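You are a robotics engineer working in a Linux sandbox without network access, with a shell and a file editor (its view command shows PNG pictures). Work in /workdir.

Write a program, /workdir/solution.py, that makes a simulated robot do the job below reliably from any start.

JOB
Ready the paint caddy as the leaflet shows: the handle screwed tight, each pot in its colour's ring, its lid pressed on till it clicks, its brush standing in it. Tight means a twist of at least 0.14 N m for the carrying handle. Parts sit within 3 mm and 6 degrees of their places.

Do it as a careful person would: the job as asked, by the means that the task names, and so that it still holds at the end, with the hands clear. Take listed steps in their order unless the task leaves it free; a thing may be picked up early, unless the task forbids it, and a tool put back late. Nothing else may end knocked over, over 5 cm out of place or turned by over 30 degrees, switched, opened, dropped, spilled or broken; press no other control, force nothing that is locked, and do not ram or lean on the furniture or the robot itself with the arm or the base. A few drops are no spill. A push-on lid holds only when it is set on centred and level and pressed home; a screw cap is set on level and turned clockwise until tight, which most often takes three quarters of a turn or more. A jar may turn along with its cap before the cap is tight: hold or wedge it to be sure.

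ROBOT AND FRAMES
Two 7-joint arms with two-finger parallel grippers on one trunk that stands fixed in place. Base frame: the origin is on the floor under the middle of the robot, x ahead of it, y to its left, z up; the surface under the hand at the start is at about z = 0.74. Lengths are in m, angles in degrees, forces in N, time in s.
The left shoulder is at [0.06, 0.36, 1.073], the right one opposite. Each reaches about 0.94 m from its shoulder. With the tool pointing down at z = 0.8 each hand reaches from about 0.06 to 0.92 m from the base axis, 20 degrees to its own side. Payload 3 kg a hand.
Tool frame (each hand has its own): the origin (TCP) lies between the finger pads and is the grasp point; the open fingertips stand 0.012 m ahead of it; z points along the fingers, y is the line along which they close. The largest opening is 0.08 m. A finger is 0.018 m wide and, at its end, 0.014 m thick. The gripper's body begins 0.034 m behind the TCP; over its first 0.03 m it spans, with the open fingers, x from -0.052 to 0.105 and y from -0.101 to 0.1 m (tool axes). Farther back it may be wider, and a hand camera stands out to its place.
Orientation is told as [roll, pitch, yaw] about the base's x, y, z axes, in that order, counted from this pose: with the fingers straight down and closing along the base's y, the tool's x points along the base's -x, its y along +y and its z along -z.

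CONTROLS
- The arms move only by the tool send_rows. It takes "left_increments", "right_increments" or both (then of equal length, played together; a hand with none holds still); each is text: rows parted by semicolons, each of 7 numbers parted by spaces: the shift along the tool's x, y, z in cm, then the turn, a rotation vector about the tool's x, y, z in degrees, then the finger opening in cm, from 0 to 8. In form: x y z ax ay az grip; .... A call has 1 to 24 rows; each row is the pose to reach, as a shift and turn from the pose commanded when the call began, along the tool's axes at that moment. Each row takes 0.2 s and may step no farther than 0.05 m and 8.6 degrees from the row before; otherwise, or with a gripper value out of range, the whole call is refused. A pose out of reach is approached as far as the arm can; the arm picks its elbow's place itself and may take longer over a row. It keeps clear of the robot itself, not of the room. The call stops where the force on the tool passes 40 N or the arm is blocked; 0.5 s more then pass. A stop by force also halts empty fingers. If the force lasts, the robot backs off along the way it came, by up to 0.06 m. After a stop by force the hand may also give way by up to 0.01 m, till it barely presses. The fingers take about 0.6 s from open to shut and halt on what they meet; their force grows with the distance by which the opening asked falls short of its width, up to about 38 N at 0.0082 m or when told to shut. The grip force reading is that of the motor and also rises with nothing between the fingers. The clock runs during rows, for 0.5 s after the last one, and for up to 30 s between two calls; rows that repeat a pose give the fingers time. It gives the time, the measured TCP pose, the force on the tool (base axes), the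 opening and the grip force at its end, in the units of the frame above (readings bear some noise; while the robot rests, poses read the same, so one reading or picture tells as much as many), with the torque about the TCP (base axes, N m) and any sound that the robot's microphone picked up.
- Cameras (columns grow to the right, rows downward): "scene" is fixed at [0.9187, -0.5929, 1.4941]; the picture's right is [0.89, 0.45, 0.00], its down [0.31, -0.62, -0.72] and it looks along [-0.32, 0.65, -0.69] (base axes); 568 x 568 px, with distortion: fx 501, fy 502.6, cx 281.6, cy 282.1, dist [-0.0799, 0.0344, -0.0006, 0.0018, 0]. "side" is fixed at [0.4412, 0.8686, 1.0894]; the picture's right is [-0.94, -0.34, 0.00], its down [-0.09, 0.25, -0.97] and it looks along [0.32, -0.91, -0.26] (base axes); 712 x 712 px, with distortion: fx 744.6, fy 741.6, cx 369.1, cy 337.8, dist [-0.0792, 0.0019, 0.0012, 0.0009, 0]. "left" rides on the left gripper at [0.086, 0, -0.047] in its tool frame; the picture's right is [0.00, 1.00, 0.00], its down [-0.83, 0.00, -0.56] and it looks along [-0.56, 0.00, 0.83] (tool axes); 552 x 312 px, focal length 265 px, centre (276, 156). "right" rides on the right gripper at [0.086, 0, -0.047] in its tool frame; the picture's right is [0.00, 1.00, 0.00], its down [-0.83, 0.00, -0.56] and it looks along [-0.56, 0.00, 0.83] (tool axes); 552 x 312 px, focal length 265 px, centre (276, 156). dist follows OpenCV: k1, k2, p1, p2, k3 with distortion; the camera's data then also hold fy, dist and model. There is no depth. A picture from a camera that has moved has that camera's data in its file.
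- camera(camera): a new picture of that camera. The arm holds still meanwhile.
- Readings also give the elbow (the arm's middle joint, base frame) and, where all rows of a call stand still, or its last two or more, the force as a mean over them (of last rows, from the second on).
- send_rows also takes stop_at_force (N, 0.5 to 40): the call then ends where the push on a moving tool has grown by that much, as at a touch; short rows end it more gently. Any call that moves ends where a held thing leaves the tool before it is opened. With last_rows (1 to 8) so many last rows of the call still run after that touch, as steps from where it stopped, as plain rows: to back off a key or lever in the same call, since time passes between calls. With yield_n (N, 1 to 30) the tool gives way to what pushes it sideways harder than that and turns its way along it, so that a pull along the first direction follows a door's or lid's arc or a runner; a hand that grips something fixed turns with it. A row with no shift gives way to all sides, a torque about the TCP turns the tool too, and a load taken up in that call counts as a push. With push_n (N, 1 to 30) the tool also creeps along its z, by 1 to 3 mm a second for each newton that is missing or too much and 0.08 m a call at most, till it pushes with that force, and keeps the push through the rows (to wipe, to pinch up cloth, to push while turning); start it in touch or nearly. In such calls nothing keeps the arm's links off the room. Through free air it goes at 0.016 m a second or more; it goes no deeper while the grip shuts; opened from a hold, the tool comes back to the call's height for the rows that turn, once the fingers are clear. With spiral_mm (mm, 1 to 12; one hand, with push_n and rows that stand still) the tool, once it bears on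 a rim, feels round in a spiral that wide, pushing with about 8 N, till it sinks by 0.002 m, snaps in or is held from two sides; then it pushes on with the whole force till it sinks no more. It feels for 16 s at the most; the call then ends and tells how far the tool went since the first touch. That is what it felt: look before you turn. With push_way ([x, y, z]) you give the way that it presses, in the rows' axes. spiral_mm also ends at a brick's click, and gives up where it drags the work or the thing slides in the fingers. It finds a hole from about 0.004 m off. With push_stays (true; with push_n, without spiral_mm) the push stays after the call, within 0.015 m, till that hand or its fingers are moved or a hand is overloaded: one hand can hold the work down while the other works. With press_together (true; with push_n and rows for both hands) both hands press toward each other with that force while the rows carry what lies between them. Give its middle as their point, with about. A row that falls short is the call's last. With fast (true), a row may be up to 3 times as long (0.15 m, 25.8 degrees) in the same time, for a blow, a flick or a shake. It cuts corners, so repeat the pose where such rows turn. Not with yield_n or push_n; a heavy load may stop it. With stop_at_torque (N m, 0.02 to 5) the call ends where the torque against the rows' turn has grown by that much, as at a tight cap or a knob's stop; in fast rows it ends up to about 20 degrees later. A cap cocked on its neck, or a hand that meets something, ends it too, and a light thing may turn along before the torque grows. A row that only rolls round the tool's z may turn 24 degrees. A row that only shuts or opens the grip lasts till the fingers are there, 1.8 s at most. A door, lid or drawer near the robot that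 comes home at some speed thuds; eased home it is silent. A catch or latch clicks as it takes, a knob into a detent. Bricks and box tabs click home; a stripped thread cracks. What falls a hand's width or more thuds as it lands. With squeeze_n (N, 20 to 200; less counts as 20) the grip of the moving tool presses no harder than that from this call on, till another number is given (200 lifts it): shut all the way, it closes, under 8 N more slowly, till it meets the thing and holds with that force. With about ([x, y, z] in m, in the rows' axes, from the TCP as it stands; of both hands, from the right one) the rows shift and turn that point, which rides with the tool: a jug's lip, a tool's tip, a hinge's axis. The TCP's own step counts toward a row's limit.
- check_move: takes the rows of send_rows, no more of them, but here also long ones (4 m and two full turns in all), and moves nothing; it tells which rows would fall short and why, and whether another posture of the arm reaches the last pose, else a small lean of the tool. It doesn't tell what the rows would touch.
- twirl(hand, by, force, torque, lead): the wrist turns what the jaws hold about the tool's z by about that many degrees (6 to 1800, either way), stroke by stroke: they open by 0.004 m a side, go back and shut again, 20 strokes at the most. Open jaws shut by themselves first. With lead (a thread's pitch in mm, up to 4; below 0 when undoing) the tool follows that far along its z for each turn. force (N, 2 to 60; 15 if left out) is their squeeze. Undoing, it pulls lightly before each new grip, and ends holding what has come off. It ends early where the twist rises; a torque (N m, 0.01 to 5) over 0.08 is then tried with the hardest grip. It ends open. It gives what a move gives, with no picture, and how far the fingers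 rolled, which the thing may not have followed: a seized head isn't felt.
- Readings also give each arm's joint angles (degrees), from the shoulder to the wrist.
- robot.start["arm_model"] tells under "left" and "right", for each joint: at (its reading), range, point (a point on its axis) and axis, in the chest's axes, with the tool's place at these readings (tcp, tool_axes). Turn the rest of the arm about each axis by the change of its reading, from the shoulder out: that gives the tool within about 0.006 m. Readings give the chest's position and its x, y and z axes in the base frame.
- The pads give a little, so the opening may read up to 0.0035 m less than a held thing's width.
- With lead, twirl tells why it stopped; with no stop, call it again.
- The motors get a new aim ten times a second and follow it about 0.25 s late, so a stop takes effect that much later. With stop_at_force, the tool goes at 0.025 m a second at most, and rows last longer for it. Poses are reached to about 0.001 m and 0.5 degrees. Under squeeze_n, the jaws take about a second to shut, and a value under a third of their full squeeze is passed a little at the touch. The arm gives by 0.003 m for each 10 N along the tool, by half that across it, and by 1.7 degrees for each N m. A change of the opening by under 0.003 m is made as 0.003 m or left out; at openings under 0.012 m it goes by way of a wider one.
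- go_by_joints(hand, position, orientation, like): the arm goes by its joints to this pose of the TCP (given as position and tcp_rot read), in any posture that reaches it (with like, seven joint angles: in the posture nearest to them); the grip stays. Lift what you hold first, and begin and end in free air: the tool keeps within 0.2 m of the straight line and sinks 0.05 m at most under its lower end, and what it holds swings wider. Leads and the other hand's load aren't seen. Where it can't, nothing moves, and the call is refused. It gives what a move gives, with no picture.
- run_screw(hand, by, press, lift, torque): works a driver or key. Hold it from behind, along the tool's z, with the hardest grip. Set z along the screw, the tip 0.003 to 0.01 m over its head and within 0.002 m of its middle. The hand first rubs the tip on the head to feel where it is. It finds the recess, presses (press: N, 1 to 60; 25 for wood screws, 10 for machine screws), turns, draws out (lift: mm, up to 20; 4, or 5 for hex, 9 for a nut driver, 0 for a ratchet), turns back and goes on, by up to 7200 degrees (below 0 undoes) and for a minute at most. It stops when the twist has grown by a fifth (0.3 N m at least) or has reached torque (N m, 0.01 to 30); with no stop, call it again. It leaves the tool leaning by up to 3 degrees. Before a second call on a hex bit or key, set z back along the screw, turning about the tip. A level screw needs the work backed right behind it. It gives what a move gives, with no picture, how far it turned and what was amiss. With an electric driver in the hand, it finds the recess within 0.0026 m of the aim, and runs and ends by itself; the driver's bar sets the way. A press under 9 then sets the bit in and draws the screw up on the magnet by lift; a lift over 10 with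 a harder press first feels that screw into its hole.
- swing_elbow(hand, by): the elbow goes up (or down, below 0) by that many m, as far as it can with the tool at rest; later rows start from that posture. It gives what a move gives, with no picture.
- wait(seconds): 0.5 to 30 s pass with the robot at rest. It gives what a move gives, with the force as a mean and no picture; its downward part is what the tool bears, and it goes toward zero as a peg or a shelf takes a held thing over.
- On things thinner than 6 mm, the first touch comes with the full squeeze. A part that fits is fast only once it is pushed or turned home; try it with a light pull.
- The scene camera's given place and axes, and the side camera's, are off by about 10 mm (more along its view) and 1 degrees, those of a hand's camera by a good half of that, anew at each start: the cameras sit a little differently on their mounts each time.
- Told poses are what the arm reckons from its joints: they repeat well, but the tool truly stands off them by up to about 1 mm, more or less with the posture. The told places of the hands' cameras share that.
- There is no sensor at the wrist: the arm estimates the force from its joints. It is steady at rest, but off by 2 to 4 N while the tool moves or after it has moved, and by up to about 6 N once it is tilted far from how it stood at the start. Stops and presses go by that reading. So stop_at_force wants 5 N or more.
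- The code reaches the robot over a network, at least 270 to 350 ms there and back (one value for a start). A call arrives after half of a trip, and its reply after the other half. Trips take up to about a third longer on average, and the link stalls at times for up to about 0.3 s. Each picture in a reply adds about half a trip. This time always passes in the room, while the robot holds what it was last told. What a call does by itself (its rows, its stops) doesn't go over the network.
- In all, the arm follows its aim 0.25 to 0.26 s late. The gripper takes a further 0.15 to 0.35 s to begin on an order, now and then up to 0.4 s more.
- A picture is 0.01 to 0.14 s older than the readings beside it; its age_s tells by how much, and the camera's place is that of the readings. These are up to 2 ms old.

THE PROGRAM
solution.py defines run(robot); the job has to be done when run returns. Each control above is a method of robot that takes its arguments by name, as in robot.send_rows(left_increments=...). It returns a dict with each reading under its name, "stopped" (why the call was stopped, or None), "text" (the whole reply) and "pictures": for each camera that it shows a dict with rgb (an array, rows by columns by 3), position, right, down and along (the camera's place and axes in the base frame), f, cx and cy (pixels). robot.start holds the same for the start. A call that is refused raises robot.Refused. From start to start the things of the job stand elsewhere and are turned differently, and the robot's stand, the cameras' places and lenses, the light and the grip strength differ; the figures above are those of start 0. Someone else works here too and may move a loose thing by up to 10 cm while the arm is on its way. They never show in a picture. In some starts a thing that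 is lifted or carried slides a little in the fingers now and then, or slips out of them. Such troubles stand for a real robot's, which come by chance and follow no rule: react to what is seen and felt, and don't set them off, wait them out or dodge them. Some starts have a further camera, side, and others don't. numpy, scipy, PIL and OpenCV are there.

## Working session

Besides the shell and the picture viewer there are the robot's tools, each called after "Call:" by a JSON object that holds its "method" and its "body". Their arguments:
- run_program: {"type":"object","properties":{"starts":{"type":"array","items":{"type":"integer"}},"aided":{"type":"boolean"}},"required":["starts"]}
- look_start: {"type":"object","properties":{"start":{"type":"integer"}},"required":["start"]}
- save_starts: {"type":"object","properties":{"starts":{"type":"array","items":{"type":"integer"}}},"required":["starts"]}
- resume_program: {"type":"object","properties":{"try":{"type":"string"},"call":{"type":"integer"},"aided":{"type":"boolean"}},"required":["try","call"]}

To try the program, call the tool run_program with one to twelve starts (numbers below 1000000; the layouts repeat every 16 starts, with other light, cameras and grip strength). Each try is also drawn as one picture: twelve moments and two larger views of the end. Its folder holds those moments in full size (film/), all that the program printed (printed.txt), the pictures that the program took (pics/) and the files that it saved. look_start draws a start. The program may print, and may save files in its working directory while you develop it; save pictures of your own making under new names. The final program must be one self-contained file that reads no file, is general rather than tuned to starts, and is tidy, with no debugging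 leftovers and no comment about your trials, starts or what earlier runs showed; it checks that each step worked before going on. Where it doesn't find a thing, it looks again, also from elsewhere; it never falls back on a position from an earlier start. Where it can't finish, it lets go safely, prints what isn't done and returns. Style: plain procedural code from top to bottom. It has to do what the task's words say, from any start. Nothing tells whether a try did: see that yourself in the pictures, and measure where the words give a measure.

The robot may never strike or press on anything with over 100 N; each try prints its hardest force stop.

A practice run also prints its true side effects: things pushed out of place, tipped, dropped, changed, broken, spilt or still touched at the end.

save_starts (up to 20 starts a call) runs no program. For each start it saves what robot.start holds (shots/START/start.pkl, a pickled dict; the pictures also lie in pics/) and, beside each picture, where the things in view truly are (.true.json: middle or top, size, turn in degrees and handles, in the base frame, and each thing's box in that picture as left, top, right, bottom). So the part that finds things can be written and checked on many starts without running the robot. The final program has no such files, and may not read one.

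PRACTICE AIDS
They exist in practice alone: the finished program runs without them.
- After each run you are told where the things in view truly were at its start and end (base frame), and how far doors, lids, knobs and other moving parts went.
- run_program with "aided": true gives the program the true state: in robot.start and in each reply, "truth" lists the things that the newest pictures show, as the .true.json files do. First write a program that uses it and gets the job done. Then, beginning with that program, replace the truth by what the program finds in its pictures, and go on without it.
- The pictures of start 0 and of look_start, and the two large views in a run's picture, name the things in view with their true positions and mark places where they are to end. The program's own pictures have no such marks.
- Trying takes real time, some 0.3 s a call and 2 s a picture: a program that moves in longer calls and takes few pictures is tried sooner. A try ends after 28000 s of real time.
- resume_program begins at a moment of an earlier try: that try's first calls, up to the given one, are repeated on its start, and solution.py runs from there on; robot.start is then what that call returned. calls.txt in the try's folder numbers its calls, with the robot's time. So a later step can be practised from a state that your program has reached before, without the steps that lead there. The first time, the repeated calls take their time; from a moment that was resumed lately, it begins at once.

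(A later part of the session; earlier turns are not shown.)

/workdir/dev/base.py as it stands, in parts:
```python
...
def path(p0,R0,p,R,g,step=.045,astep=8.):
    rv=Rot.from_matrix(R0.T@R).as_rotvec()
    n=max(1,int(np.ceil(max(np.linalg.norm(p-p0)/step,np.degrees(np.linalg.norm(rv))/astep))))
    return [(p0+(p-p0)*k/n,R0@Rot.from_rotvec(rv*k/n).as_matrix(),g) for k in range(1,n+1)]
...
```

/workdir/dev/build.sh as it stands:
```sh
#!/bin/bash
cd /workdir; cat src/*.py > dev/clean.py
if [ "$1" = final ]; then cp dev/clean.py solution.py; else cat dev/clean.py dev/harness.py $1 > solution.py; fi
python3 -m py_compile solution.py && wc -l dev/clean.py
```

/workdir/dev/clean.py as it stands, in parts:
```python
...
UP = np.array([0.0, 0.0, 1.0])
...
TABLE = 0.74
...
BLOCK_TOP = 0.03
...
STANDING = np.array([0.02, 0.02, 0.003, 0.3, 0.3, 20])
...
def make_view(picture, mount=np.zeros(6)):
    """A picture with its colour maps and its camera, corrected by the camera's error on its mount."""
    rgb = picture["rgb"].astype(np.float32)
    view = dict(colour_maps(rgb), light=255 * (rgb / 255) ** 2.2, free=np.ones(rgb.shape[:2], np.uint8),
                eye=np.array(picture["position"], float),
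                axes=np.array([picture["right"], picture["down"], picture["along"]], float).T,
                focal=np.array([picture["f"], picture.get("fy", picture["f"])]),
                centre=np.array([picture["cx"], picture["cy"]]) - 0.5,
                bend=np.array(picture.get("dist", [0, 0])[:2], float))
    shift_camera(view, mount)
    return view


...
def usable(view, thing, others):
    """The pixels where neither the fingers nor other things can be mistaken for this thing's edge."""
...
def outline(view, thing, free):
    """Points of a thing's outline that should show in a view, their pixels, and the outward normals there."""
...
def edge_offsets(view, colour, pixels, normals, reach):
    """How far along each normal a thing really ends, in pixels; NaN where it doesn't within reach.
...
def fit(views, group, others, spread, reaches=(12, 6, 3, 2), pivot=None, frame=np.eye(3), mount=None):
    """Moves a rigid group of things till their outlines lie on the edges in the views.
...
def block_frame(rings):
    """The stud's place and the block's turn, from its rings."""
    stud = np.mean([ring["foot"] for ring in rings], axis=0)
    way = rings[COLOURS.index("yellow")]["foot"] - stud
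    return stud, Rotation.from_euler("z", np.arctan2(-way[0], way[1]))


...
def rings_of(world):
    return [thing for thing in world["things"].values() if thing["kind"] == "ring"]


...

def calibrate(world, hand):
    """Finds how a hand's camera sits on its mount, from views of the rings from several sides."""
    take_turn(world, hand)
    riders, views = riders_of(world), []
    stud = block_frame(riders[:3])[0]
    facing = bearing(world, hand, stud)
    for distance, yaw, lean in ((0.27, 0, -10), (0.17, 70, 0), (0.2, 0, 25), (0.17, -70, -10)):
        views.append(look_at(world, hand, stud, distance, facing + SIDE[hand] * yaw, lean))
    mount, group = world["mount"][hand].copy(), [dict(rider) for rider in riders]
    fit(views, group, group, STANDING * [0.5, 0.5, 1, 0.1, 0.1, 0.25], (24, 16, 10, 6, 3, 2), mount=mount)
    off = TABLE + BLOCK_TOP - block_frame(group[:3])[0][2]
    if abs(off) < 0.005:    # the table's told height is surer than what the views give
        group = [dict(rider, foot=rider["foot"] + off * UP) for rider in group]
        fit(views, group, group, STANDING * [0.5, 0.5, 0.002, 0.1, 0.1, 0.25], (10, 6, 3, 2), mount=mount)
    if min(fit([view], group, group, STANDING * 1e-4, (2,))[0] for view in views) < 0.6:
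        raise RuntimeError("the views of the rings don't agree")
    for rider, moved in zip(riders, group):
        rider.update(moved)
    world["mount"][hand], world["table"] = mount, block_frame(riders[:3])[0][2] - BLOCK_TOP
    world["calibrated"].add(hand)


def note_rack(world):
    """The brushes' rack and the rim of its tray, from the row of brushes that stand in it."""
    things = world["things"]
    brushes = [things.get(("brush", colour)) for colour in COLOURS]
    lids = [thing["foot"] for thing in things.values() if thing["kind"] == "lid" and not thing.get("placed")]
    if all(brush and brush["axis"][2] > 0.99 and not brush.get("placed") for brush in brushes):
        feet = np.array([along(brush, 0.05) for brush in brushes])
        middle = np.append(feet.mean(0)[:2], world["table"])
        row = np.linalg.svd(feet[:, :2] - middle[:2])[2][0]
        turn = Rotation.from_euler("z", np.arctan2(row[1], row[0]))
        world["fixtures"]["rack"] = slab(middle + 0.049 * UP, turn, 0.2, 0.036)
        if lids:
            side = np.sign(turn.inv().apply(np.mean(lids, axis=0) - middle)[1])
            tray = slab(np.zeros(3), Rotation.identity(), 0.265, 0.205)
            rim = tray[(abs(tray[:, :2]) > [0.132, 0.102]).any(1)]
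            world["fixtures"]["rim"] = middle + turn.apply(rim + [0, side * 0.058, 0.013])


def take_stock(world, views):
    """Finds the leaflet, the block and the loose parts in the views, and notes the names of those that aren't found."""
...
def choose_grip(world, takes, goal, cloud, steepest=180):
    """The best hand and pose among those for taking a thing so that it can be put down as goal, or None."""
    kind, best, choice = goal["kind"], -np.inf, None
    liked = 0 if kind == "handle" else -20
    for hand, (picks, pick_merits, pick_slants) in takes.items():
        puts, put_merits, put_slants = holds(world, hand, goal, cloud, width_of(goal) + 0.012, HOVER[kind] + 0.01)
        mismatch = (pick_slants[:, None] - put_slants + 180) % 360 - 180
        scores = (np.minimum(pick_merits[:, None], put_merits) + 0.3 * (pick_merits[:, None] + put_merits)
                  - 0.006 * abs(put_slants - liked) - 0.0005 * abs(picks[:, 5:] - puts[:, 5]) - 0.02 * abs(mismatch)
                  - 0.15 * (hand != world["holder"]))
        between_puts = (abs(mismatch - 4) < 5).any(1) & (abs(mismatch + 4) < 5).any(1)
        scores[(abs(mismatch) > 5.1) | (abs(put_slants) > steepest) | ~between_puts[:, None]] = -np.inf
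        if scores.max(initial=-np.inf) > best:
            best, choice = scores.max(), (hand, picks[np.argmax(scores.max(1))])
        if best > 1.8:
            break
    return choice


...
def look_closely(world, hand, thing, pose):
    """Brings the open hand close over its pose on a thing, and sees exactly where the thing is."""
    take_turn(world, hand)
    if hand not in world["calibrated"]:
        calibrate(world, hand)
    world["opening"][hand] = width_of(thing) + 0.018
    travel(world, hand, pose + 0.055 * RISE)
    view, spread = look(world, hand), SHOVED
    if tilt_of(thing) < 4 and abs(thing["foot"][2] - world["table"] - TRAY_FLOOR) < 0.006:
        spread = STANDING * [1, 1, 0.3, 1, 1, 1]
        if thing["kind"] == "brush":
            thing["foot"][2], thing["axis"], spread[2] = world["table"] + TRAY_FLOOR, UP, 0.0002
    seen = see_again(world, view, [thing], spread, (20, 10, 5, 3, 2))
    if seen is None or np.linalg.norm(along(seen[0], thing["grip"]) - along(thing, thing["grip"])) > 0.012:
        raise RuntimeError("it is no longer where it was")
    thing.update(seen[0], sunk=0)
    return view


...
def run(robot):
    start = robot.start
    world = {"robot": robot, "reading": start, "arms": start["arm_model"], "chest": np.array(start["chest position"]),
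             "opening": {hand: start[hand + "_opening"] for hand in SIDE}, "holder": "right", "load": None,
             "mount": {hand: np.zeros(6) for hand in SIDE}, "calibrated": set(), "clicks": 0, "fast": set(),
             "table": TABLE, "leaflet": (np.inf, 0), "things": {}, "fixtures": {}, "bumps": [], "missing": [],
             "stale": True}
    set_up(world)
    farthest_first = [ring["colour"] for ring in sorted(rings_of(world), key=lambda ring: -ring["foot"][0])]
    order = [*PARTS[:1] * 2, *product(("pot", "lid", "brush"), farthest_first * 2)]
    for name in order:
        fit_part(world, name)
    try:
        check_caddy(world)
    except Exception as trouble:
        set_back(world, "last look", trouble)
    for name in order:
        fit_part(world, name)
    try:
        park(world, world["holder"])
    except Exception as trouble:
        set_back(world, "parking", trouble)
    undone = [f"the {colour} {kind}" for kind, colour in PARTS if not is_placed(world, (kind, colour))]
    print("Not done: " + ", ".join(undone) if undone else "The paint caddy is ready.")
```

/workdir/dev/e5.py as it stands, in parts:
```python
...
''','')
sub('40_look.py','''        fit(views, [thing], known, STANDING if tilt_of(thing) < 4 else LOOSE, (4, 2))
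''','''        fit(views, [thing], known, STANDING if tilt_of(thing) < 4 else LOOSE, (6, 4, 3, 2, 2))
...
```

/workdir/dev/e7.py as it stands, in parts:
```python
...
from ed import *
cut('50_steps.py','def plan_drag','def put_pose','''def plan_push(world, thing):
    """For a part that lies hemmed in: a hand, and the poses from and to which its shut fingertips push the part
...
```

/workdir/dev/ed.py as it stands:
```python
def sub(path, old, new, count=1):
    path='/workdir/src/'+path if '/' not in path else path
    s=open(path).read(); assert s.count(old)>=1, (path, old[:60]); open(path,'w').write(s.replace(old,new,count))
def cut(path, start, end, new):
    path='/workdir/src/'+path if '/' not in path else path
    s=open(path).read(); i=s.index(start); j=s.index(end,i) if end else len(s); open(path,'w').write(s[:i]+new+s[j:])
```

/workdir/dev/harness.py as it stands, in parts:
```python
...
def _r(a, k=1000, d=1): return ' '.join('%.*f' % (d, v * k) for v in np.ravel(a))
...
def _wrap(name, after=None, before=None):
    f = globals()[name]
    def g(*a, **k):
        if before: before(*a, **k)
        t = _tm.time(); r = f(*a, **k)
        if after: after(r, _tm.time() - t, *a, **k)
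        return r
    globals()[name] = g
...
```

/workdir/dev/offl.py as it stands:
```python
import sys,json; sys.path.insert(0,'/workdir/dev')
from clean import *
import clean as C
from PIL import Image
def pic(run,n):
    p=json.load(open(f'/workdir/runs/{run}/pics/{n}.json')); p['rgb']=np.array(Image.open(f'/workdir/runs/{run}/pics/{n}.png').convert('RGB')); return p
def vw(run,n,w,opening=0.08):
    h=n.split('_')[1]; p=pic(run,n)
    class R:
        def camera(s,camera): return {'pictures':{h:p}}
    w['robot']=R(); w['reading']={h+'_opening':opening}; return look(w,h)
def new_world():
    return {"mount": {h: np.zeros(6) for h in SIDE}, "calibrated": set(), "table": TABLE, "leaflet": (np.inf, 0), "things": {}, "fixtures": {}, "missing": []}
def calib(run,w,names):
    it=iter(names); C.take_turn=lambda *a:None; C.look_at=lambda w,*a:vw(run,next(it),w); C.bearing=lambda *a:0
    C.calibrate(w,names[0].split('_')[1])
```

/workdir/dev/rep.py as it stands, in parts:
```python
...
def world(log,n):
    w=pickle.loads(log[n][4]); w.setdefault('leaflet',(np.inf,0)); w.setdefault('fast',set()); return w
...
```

```bash
cd /workdir && python3 - <<'E'
import sys; sys.path.insert(0,'/workdir/dev')
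from offl import *
run='029_start52721'; w=new_world()
take_stock(w,[vw(run,n+'_left',w) for n in ('006','009','013')])
R=rings_of(w); print('first',block_frame(R)[0])
names=[n+'_right' for n in('020','023','027','031')]
for z0 in (None,0.755,0.76,0.765,0.77,0.775,0.78,0.785):
  for sz in (1,0.002,5):
    views=[vw(run,n,w) for n in names]; mount=np.zeros(6)
    g=[dict(r,foot=r['foot']+(0 if z0 is None else z0-r['foot'][2])*UP) for r in R]
    s=fit(views,g,g,STANDING*[.5,.5,sz,.1,.1,.25],(24,16,10,6,3,2),mount=mount)
    res=[]
    for v in views:
        for t in g:
            p,px,n=outline(v,t,usable(v,t,g)); 
            if len(p): res+=list(edge_offsets(v,t['colour'],px,n,2))
    print(z0,sz,'%.2f'%s[0],(block_frame(g)[0]*1000).round(1),(mount*1000).round(1),[round(float(fit([v],g,g,STANDING*1e-4,(2,))[0]),2) for v in views],'rms %.3f'%np.sqrt(np.nanmean(np.minimum(np.square(res),1))))
for n in names: print(pic(run,n)['position'],pic(run,n)['along'])
E
```

```text
first [0.67966826 0.15463767 0.78602925]
None 1 1.00 [682.2 153.7 784.2] [-0.5 13.2 -7.4 15.1 -5.  -5. ] [1.0, 1.0, 1.0, 1.0] rms 0.176
None 0.002 1.00 [682.2 153.7 786. ] [-0.4 14.4 -8.7 15.1 -5.1 -4.9] [1.0, 1.0, 1.0, 1.0] rms 0.176
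None 5 1.00 [682.2 153.7 775.7] [-0.5  7.3 -1.3 15.3 -4.4 -5.5] [1.0, 1.0, 1.0, 1.0] rms 0.180
0.755 1 1.00 [682.2 153.7 757.6] [-0.7 -5.3 11.7 15.8 -3.1 -6.8] [1.0, 1.0, 1.0, 1.0] rms 0.195
0.755 0.002 1.00 [682.2 153.7 755. ] [-0.8 -7.1 13.5 15.9 -2.9 -7. ] [1.0, 1.0, 1.0, 1.0] rms 0.198
0.755 5 1.00 [682.2 153.7 769.8] [-0.6  3.2  3.  15.5 -3.9 -5.9] [1.0, 1.0, 1.0, 1.0] rms 0.184
0.76 1 1.00 [682.2 153.7 761.9] [-0.7 -2.3  8.6 15.7 -3.4 -6.5] [1.0, 1.0, 1.0, 1.0] rms 0.190
0.76 0.002 1.00 [682.2 153.7 760. ] [-0.7 -3.7  9.9 15.7 -3.2 -6.6] [1.0, 1.0, 1.0, 1.0] rms 0.192
0.76 5 1.00 [682.2 153.7 770.7] [-0.6  3.8  2.3 15.5 -4.  -5.9] [1.0, 1.0, 1.0, 1.0] rms 0.182
0.765 1 1.00 [682.2 153.7 766.2] [-0.6  0.6  5.5 15.6 -3.7 -6.2] [1.0, 1.0, 1.0, 1.0] rms 0.186
0.765 0.002 1.00 [682.2 153.7 765. ] [-0.7 -0.2  6.4 15.6 -3.6 -6.2] [1.0, 1.0, 1.0, 1.0] rms 0.187
0.765 5 1.00 [682.2 153.7 771.7] [-0.6  4.5  1.6 15.4 -4.1 -5.8] [1.0, 1.0, 1.0, 1.0] rms 0.182
0.77 1 1.00 [682.2 153.7 770.5] [-0.6  3.6  2.5 15.5 -4.  -5.8] [1.0, 1.0, 1.0, 1.0] rms 0.183
0.77 0.002 1.00 [682.2 153.7 770. ] [-0.6  3.3  2.8 15.5 -4.  -5.9] [1.0, 1.0, 1.0, 1.0] rms 0.183
0.77 5 1.00 [682.2 153.7 772.6] [-0.6  5.1  0.9 15.4 -4.2 -5.7] [1.0, 1.0, 1.0, 1.0] rms 0.181
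0.775 1 1.00 [682.2 153.7 774.8] [-0.6  6.6 -0.6 15.3 -4.3 -5.6] [1.0, 1.0, 1.0, 1.0] rms 0.179
0.775 0.002 1.00 [682.2 153.7 775. ] [-0.6  6.8 -0.8 15.3 -4.3 -5.6] [1.0, 1.0, 1.0, 1.0] rms 0.180
0.775 5 1.00 [682.2 153.7 773.6] [-0.6  5.8  0.2 15.4 -4.3 -5.7] [1.0, 1.0, 1.0, 1.0] rms 0.181
0.78 1 1.00 [682.2 153.7 779. ] [-0.5  9.6 -3.7 15.3 -4.6 -5.3] [1.0, 1.0, 1.0, 1.0] rms 0.178
0.78 0.002 1.00 [682.2 153.7 780. ] [-0.5 10.2 -4.4 15.2 -4.7 -5.2] [1.0, 1.0, 1.0, 1.0] rms 0.177
0.78 5 1.00 [682.2 153.7 774.6] [-0.6  6.5 -0.5 15.4 -4.3 -5.6] [1.0, 1.0, 1.0, 1.0] rms 0.180
0.785 1 1.00 [682.2 153.7 783.3] [-0.5 12.5 -6.8 15.2 -4.9 -5. ] [1.0, 1.0, 1.0, 1.0] rms 0.176
0.785 0.002 1.00 [682.2 153.7 785. ] [-0.4 13.7 -8.  15.1 -5.1 -4.9] [1.0, 1.0, 1.0, 1.0] rms 0.176
0.785 5 1.00 [682.2 153.7 775.5] [-0.5  7.2 -1.2 15.3 -4.4 -5.5] [1.0, 1.0, 1.0, 1.0] rms 0.180
[0.5547, 0.0506, 1.0006] [0.5359, 0.4483, -0.7154]
[0.5908, 0.2054, 0.9228] [0.6025, -0.349, -0.7178]
[0.586, 0.0785, 0.9454] [0.541, 0.4475, -0.7121]
[0.7136, 0.0599, 0.922] [-0.2431, 0.6538, -0.7166]
```

```bash
cd /workdir && cat dev/ed.py && cat > dev/calall.py <<'E'
import sys,glob,os; sys.path.insert(0,'/workdir/dev')
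from offl import *
from multiprocessing import Pool
def one(run):
    names=sorted(os.path.basename(p)[:-4] for p in glob.glob(f'/workdir/runs/{run}/pics/*.png'))[4:]
    i=next(k for k,n in enumerate(names) if 'right' in n)
    w=new_world(); take_stock(w,[vw(run,n,w) for n in names[:i]])
    z0=block_frame(rings_of(w))[0][2]
    tilts=np.degrees(np.arcsin([-pic(run,n)['along'][2] for n in names[i:i+8]]))
    try:
        calib(run,w,names[i:i+4]); a=w['table']; sa=block_frame(rings_of(w))[0]
        calib(run,w,names[i+4:i+8]); sb=block_frame(rings_of(w))[0]
    except Exception as e: return f'{run} {e!r}'
    return '%-16s first %.1f tilt span %2.0f %2.0f table %.1f %.1f  stud diff %s R %s L %s'%(run,z0*1e3-30,np.ptp(tilts[:4]),np.ptp(tilts[4:]),a*1e3,w['table']*1e3,((sb-sa)*1e3).round(1),(w['mount']['right'][:3]*1e3).round(1),(w['mount']['left'][:3]*1e3).round(1))
runs=[os.path.basename(p) for pat in sys.argv[1:] for p in sorted(glob.glob('/workdir/runs/'+pat))]
with Pool(4) as p: print('\n'.join(p.map(one,runs)))
E
nproc; OMP_NUM_THREADS=1 python3 dev/calall.py '028*' '029*'
```

```text
def sub(path, old, new, count=1):
    path='/workdir/src/'+path if '/' not in path else path
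    s=open(path).read(); assert s.count(old)>=1, (path, old[:60]); open(path,'w').write(s.replace(old,new,count))
def cut(path, start, end, new):
    path='/workdir/src/'+path if '/' not in path else path
    s=open(path).read(); i=s.index(start); j=s.index(end,i) if end else len(s); open(path,'w').write(s[:i]+new+s[j:])
2
028_start2000    first 721.9 tilt span 11 25 table 740.0 740.0  stud diff [-0.6 -0.1  0. ] R [ -1.3  -2.9 -19.4] L [ -0.8  -8.4 -16.4]
028_start2001    first 734.8 tilt span  0 25 table 740.0 740.0  stud diff [ 0.2 -0.5  0. ] R [-3.8 -3.   5.3] L [-2.4 -3.6 -7.1]
028_start2002    first 732.2 tilt span  0 25 table 733.9 740.0  stud diff [-0.2  0.6  6.1] R [ 2.6 -3.6  2.7] L [-2.7  5.5 -5.2]
028_start2003    first 747.6 tilt span  0 25 table 745.7 740.0  stud diff [-0.5 -0.4 -5.7] R [ -2.4   3.3 -10.3] L [-0.8 -7.1  5.3]
028_start2004    first 743.3 tilt span 10 40 table 740.0 740.0  stud diff [ 0.7 -0.3  0. ] R [-4.7 -0.2 -4.9] L [ 5.1 -1.6  2.8]
028_start2005    first 746.0 tilt span 10 25 table 740.0 740.0  stud diff [0.2 0.5 0. ] R [ 0.8 -6.5  3.2] L [-5.6 -3.4  2.2]
028_start2006    first 737.9 tilt span 10 40 table 740.0 740.0  stud diff [-0.6 -0.4  0. ] R [-5.9  5.1  8.8] L [ 3.4 -0.8 -3.7]
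028_start2007    first 734.8 tilt span 10 25 table 740.0 740.0  stud diff [ 0.2 -1.5  0. ] R [ 0.8 -2.9 -2.3] L [ 2.   0.6 -2.4]
028_start2008    first 748.4 tilt span 10 10 table 740.0 740.0  stud diff [ 0.5  0.2 -0. ] R [-2.5 -1.4  7.4] L [ 2.8 -0.1  3.3]
028_start2009    first 746.6 tilt span 10 25 table 740.0 740.0  stud diff [ 1.2 -0.4  0. ] R [ 2.4  4.5 -1.1] L [ 0.6  3.4 12. ]
029_start123459  first 748.0 tilt span  1 25 table 745.5 740.0  stud diff [ 0.  -1.  -5.5] R [ -7.9   6.8 -13. ] L [ 1.8 -4.4  7.3]
029_start2010    first 746.9 tilt span 11 25 table 740.0 740.0  stud diff [-0.6  0.1 -0. ] R [-9.5  4.3  4.7] L [ 3.7 -1.6  7.3]
029_start2011    first 752.6 tilt span 10 25 table 740.0 740.0  stud diff [-0.3  1.   0. ] R [-2.6  6.3  6.3] L [ 5.3 -7.7  8.7]
029_start2012    first 739.5 tilt span 10 25 table 740.0 740.0  stud diff [-0.  -0.2 -0. ] R [-6.6 -0.9 -5.1] L [-0.  4.  4.]
029_start2013    first 731.5 tilt span 10 40 table 740.0 740.0  stud diff [ 0.6 -0.8  0. ] R [-5.9  1.4 -4.2] L [-4.5  0.4 -9.2]
029_start2014    first 741.5 tilt span 10 25 table 740.0 740.0  stud diff [ 0.4 -0.1  0. ] R [-2.  -2.1 10.4] L [-0.2 -1.6  0.1]
029_start2015    first 742.3 tilt span 10 25 table 740.0 740.0  stud diff [-0.5  0.2 -0. ] R [2.9 1.7 2.2] L [-3.2 -6.3  1.4]
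029_start31416   first 734.7 tilt span 10 10 table 740.0 740.0  stud diff [-0.9 -0.5 -0. ] R [  3.2   3.  -15.6] L [-1.3  1.8 -1.6]
029_start500006  first 728.3 tilt span 10 40 table 740.0 740.0  stud diff [ 0.2 -1.  -0. ] R [-4.   2.4  4.5] L [-7.   2.  -9.5]
029_start52721   first 756.0 tilt span  0 25 table 754.2 740.0  stud diff [ -0.5   0.  -14.2] R [-0.5 13.2 -7.4] L [-0.9 -1.  11.1]
029_start77778   first 740.9 tilt span  0 25 table 740.0 740.0  stud diff [-0.2  1.   0. ] R [-2.2 -1.5 -4.5] L [5.1 3.3 4.2]
029_start900013  first 732.2 tilt span 10 40 table 740.0 740.0  stud diff [-0.9  0.3 -0. ] R [0.  1.5 1.9] L [ -8.9  -3.3 -10.7]
```

```bash
cd /workdir && python3 - <<'E'
import sys; sys.path.insert(0,'dev')
from ed import *
src=open('src/40_look.py').read()
old=src[src.index('def calibrate'):src.index('def note_rack')]
open('dev/sc6.py','w').write('\n'+old+"_wrap('calibrate', lambda r, t, w, h: print('  OLD calibrated', h, _r(w['mount'][h]), 'stud', _r(block_frame(rings_of(w))[0])))\n")
sub('40_look.py','def calibrate(world, hand):','''def at_told_height(riders):
    """Copies of the riders, as high as the table's told height puts them: views alone leave that unsure."""
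    off = TABLE + BLOCK_TOP - block_frame(riders[:3])[0][2]
    return [dict(rider, foot=rider["foot"] + off * UP) for rider in riders]


def calibrate(world, hand):''')
sub('40_look.py','world["mount"][hand].copy(), [dict(rider) for rider in riders]','world["mount"][hand].copy(), at_told_height(riders)')
cut('40_look.py','''    off = TABLE + BLOCK_TOP - block_frame(group[:3])[0][2]
    if abs(off)''','''        fit(views, group, group, STANDING * [0.5, 0.5, 0.002''','''    if abs(TABLE + BLOCK_TOP - block_frame(group[:3])[0][2]) < 0.005:
        group = at_told_height(group)
''')
sub('50_steps.py','''                  - 0.15 * (hand != world["holder"]))''','''                  - 0.15 * (hand != world["holder"]) - max(world["misses"].count(hand) - 1, 0))''')
sub('50_steps.py','''    """The best hand and pose among those for taking a thing so that it can be put down as goal, or None."""''','''    """The best hand and pose among those for taking a thing so that it can be put down as goal, or None.
    A hand whose camera keeps missing the thing gives way to the other."""''')
sub('50_steps.py','''        raise RuntimeError("it is no longer where it was")
    thing.update(seen[0], sunk=0)
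''','''        world["misses"].append(hand)
        raise RuntimeError("it isn't seen where it was")
    thing.update(seen[0], sunk=0)
    world["misses"] = []
''')
sub('50_steps.py','''"missing": [],
             "stale": True}''','''"missing": [],
             "misses": [], "stale": True}''')
E
dev/build.sh dev/sc6.py && diff dev/final_v1.py dev/clean.py; OMP_NUM_THREADS=1 python3 dev/calall.py '028*' '029*' '027*' | cut -c1-140
```

```text
1390 dev/clean.py
745a746,751
> def at_told_height(riders):
>     """Copies of the riders, as high as the table's told height puts them: views alone leave that unsure."""
>     off = TABLE + BLOCK_TOP - block_frame(riders[:3])[0][2]
>     return [dict(rider, foot=rider["foot"] + off * UP) for rider in riders]
> 
> 
754c760
<     mount, group = world["mount"][hand].copy(), [dict(rider) for rider in riders]
---
>     mount, group = world["mount"][hand].copy(), at_told_height(riders)
756,758c762,763
<     off = TABLE + BLOCK_TOP - block_frame(group[:3])[0][2]
<     if abs(off) < 0.005:    # the table's told height is surer than what the views give
<         group = [dict(rider, foot=rider["foot"] + off * UP) for rider in group]
---
>     if abs(TABLE + BLOCK_TOP - block_frame(group[:3])[0][2]) < 0.005:
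>         group = at_told_height(group)
907c912,913
<     """The best hand and pose among those for taking a thing so that it can be put down as goal, or None."""
---
>     """The best hand and pose among those for taking a thing so that it can be put down as goal, or None.
>     A hand whose camera keeps missing the thing gives way to the other."""
915c921
<                   - 0.15 * (hand != world["holder"]))
---
>                   - 0.15 * (hand != world["holder"]) - max(world["misses"].count(hand) - 1, 0))
1069c1075,1076
<         raise RuntimeError("it is no longer where it was")
---
>         world["misses"].append(hand)
>         raise RuntimeError("it isn't seen where it was")
1070a1078
>     world["misses"] = []
1365c1373
<              "stale": True}
---
>              "misses": [], "stale": True}
028_start2000    first 721.9 tilt span 11 25 table 740.0 740.0  stud diff [-0.6 -0.1  0. ] R [ -1.2  -3.  -19.4] L [ -0.8  -8.4 -16.4]
028_start2001    first 734.8 tilt span  0 25 table 740.0 740.0  stud diff [ 0.2 -0.5  0. ] R [-3.7 -3.   5.3] L [-2.4 -3.6 -7.1]
028_start2002    first 732.2 tilt span  0 25 table 740.0 740.0  stud diff [-0.2  0.6  0. ] R [ 2.6  0.7 -1.7] L [-2.7  5.5 -5.2]
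028_start2003    first 747.6 tilt span  0 25 table 740.0 740.0  stud diff [-0.5 -0.4  0. ] R [-2.5 -0.6 -6.3] L [-0.8 -7.1  5.3]
028_start2004    first 743.3 tilt span 10 40 table 740.0 740.0  stud diff [ 0.7 -0.3  0. ] R [-4.7 -0.2 -4.9] L [ 5.1 -1.6  2.8]
028_start2005    first 746.0 tilt span 10 25 table 740.0 740.0  stud diff [0.2 0.5 0. ] R [ 0.8 -6.5  3.2] L [-5.6 -3.4  2.2]
028_start2006    first 737.9 tilt span 10 40 table 740.0 740.0  stud diff [-0.6 -0.4  0. ] R [-5.9  5.1  8.8] L [ 3.4 -0.8 -3.7]
028_start2007    first 734.8 tilt span 10 25 table 740.0 740.0  stud diff [ 0.2 -1.5  0. ] R [ 0.8 -2.9 -2.3] L [ 2.   0.6 -2.4]
028_start2008    first 748.4 tilt span 10 10 table 740.0 740.0  stud diff [ 0.5  0.2 -0. ] R [-2.5 -1.4  7.4] L [ 2.8 -0.1  3.3]
028_start2009    first 746.6 tilt span 10 25 table 740.0 740.0  stud diff [ 1.2 -0.4  0. ] R [ 2.4  4.5 -1.1] L [ 0.6  3.4 12. ]
029_start123459  first 748.0 tilt span  1 25 table 740.0 740.0  stud diff [ 0. -1.  0.] R [-7.8  2.9 -9. ] L [ 1.8 -4.4  7.3]
029_start2010    first 746.9 tilt span 11 25 table 740.0 740.0  stud diff [-0.6  0.1 -0. ] R [-9.5  4.3  4.7] L [ 3.7 -1.6  7.3]
029_start2011    first 752.6 tilt span 10 25 table 740.0 740.0  stud diff [-0.3  1.   0. ] R [-2.3  6.3  6.4] L [ 5.3 -7.7  8.7]
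029_start2012    first 739.5 tilt span 10 25 table 740.0 740.0  stud diff [-0.  -0.2 -0. ] R [-6.6 -0.9 -5.1] L [-0.  4.  4.]
029_start2013    first 731.5 tilt span 10 40 table 740.0 740.0  stud diff [ 0.6 -0.8  0. ] R [-5.9  1.4 -4.2] L [-4.5  0.4 -9.2]
029_start2014    first 741.5 tilt span 10 25 table 740.0 740.0  stud diff [ 0.4 -0.1  0. ] R [-2.  -2.1 10.4] L [-0.2 -1.6  0.1]
029_start2015    first 742.3 tilt span 10 25 table 740.0 740.0  stud diff [-0.5  0.2 -0. ] R [2.9 1.7 2.2] L [-3.2 -6.3  1.4]
029_start31416   first 734.7 tilt span 10 10 table 740.0 740.0  stud diff [-0.9 -0.5 -0. ] R [  3.2   3.  -15.6] L [-1.3  1.8 -1.6]
029_start500006  first 728.3 tilt span 10 40 table 740.0 740.0  stud diff [ 0.2 -1.  -0. ] R [-3.9  2.6  4.7] L [-7.   2.  -9.5]
029_start52721   first 756.0 tilt span  0 25 table 740.0 740.0  stud diff [-0.5  0.   0. ] R [-0.6  3.3  2.8] L [-0.9 -1.  11. ]
029_start77778   first 740.9 tilt span  0 25 table 740.0 740.0  stud diff [-0.2  1.   0. ] R [-2.2 -1.5 -4.5] L [5.1 3.3 4.2]
029_start900013  first 732.2 tilt span 10 40 table 740.0 740.0  stud diff [-0.9  0.3 -0. ] R [0.  1.5 1.9] L [ -8.9  -3.3 -10.7]
027_start1015    first 740.1 tilt span 10 25 table 740.0 740.0  stud diff [-0.   0.4 -0. ] R [4.8 3.5 2.9] L [ 5.5 -4.2 -4. ]
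027_start1016    first 740.6 tilt span 10 10 table 740.0 740.0  stud diff [ 1.   0.1 -0. ] R [-4.  -1.4  5.8] L [ 5.3 -2.2 -2.4]
027_start1017    first 752.3 tilt span 10 25 table 740.0 740.0  stud diff [-0.2  0.5 -0. ] R [ 3.  -3.   3.2] L [ 3.2 -1.5 16.2]
027_start1018    first 741.9 tilt span 10 25 table 740.0 740.0  stud diff [-0.8  0.   0. ] R [ 0.3 -1.4  3.5] L [2.3 6.9 4.8]
027_start1019    first 732.2 tilt span 10 25 table 740.0 740.0  stud diff [-0.2 -1.6  0. ] R [ -2.3  -1.6 -15.8] L [ 3.1  0.  -7.3]
027_start1020    first 732.9 tilt span 11 25 table 740.0 740.0  stud diff [ 0.2 -1.8  0. ] R [ -0.1   0.  -14.8] L [ -6.6  -2.5 -10.1]
027_start1021    first 741.1 tilt span 10 40 table 740.0 740.0  stud diff [-0.   0.6  0. ] R [-1.1  1.1  8.2] L [-0.2  1.6 -1.9]
027_start1022    first 744.0 tilt span 10 25 table 740.0 740.0  stud diff [0.1 0.3 0. ] R [-0.5 -3.7 -8.3] L [10.4  0.6  4.8]
027_start1023    first 737.1 tilt span 10 25 table 740.0 740.0  stud diff [-0.4  0.9  0. ] R [-7.6 -1.1 -5.8] L [ 1.3 -5.  -5.5]
027_start1024    first 745.5 tilt span 10 25 table 740.0 740.0  stud diff [-0.8 -0.6  0. ] R [ 1.4  4.7 -1.2] L [0.3 1.9 7.1]
```

Call:
{"method": "run_program", "body": {"starts": [52721], "aided": true}}

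```text
start 52721: the program ran to its end; ended at 592 s after 341 calls; force stops 0; side effects: none; picture: runs/030_start52721/film.png
truly, at the start (base frame, m): paint caddy block middle [0.675, 0.139, 0.762], turned 152.0 degrees; red paint pot middle [0.689, 0.489, 0.771], turned 40.0 degrees; stubby red brush middle [0.787, -0.177, 0.811], turned -87.0 degrees; yellow paint pot middle [0.615, 0.394, 0.771], turned -97.0 degrees; stubby yellow brush middle [0.637, -0.185, 0.811], turned -87.0 degrees; blue paint pot middle [0.781, 0.468, 0.771], turned -97.0 degrees; stubby blue brush middle [0.712, -0.181, 0.811], turned -87.0 degrees; carrying handle middle [0.763, 0.37, 0.819], turned 83.0 degrees; red funnel lid middle [0.703, -0.12, 0.755], turned -124.0 degrees; yellow funnel lid middle [0.621, -0.087, 0.755], turned 93.0 degrees; blue funnel lid middle [0.793, -0.076, 0.755], turned 93.0 degrees; paint pot tray middle [0.69, 0.429, 0.749], turned -97.0 degrees; lid and brush tray middle [0.709, -0.123, 0.764], turned -87.0 degrees; paint caddy leaflet middle [0.965, 0.13, 0.873], turned -91.0 degrees
truly, at the end (base frame, m): paint caddy block middle [0.681, 0.142, 0.762], turned 147.0 degrees; red paint pot middle [0.753, 0.152, 0.779], turned 45.0 degrees; stubby red brush middle [0.753, 0.152, 0.824], turned 172.0 degrees; yellow paint pot middle [0.656, 0.104, 0.779], turned -117.0 degrees; stubby yellow brush middle [0.656, 0.105, 0.824], turned -88.0 degrees; blue paint pot middle [0.662, 0.211, 0.779], turned -98.0 degrees; stubby blue brush middle [0.662, 0.211, 0.823], turned -87.0 degrees; carrying handle middle [0.69, 0.155, 0.846], turned 167.0 degrees; red funnel lid middle [0.753, 0.152, 0.81], turned 172.0 degrees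; yellow funnel lid middle [0.656, 0.104, 0.81], turned 112.0 degrees; blue funnel lid middle [0.662, 0.211, 0.81], turned 102.0 degrees; purple dabber middle [0.37, 0.88, 0.765], turned -90.0 degrees; yellow painting shirt middle [0.597, 0.908, 0.772], its own corners (two of the hem, then the upper outer ends) [[0.58, 0.862, 0.741], [0.585, 0.927, 0.741], [0.58, 0.994, 0.741], [0.638, 0.847, 0.741]], the middle of its top edge [0.59, 0.949, 0.774], 19% lying open; orange dabber middle [0.421, 0.969, 0.769], turned -90.0 degrees; white tub middle [0.39, 1.0, 0.76], turned -90.0 degrees
blue lid: it isn't seen where it was
blue lid: it isn't seen where it was
The paint caddy is ready.
real 1123 calls 341
```

View /workdir/runs/029_start123459/film.png

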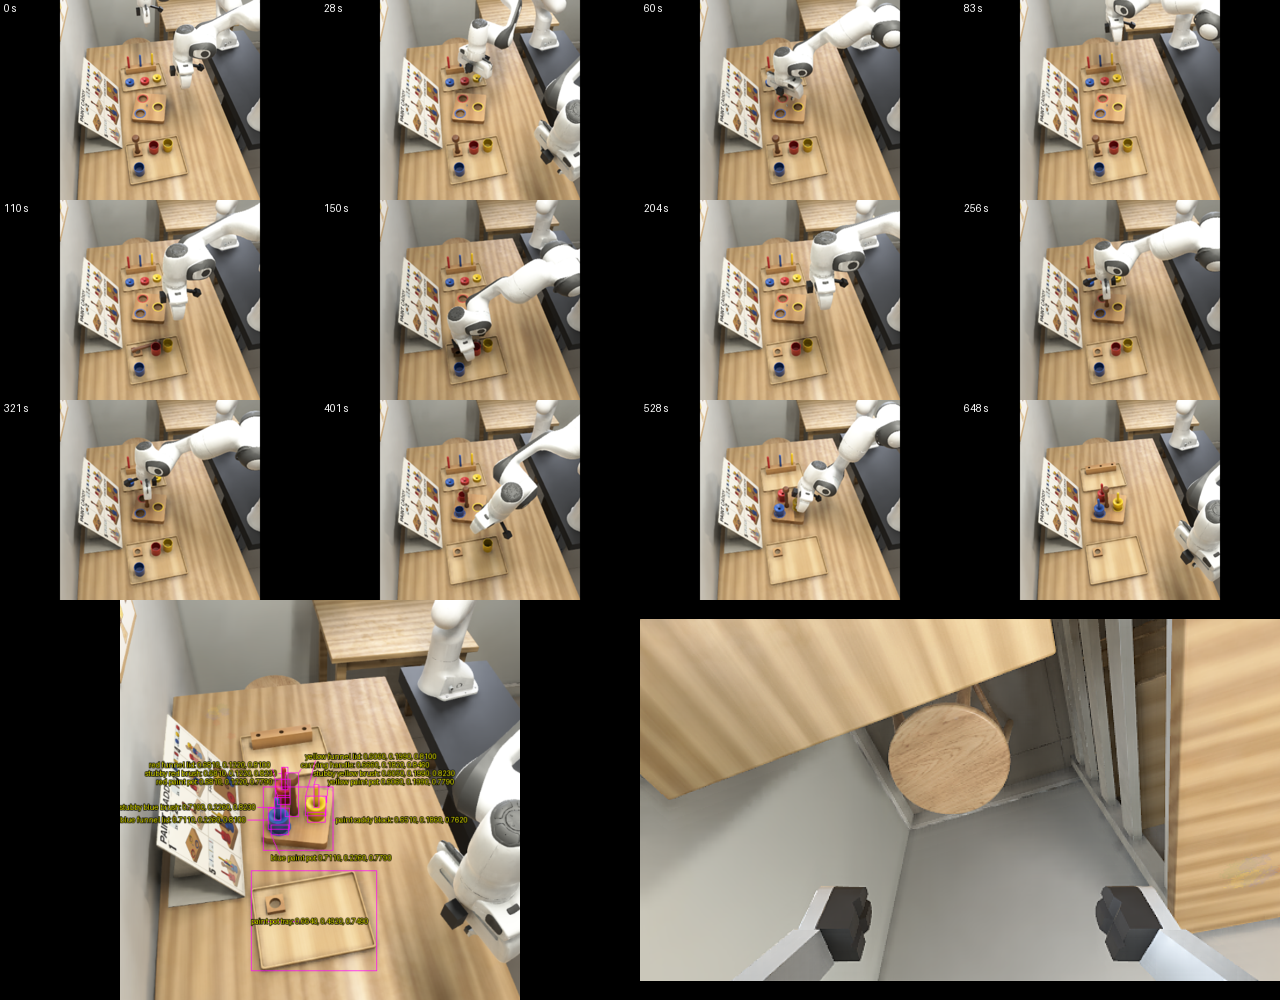

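```bash
cd /workdir && grep -n "plan 0\|plan [1-9]\|isn't seen\|=====" runs/030_start52721/full.txt | sed -n '/lid., .blue/,/brush/p' | cut -c1-110; dev/build.sh final && cmp solution.py dev/clean.py && awk 'length>120' solution.py | wc -l && cp solution.py dev/final_v2.py
```

```text
276:===== ('lid', 'blue') real 726
277:  plan 0.9s ('right', array([  0.792,  -0.076,   0.763,   0.   , -20.   , -30.   ]), 0.02, None)
282:blue lid: it isn't seen where it was
299:  plan 0.9s ('right', array([  0.791,  -0.076,   0.764,   0.   , -20.   , -30.   ]), 0.02, None)
304:blue lid: it isn't seen where it was
323:  plan 0.9s ('left', array([  0.792,  -0.076,   0.763,   0.   , -20.   , -30.   ]), 0.02, None)
350:===== ('brush', 'red') real 875
1390 dev/clean.py
0
```

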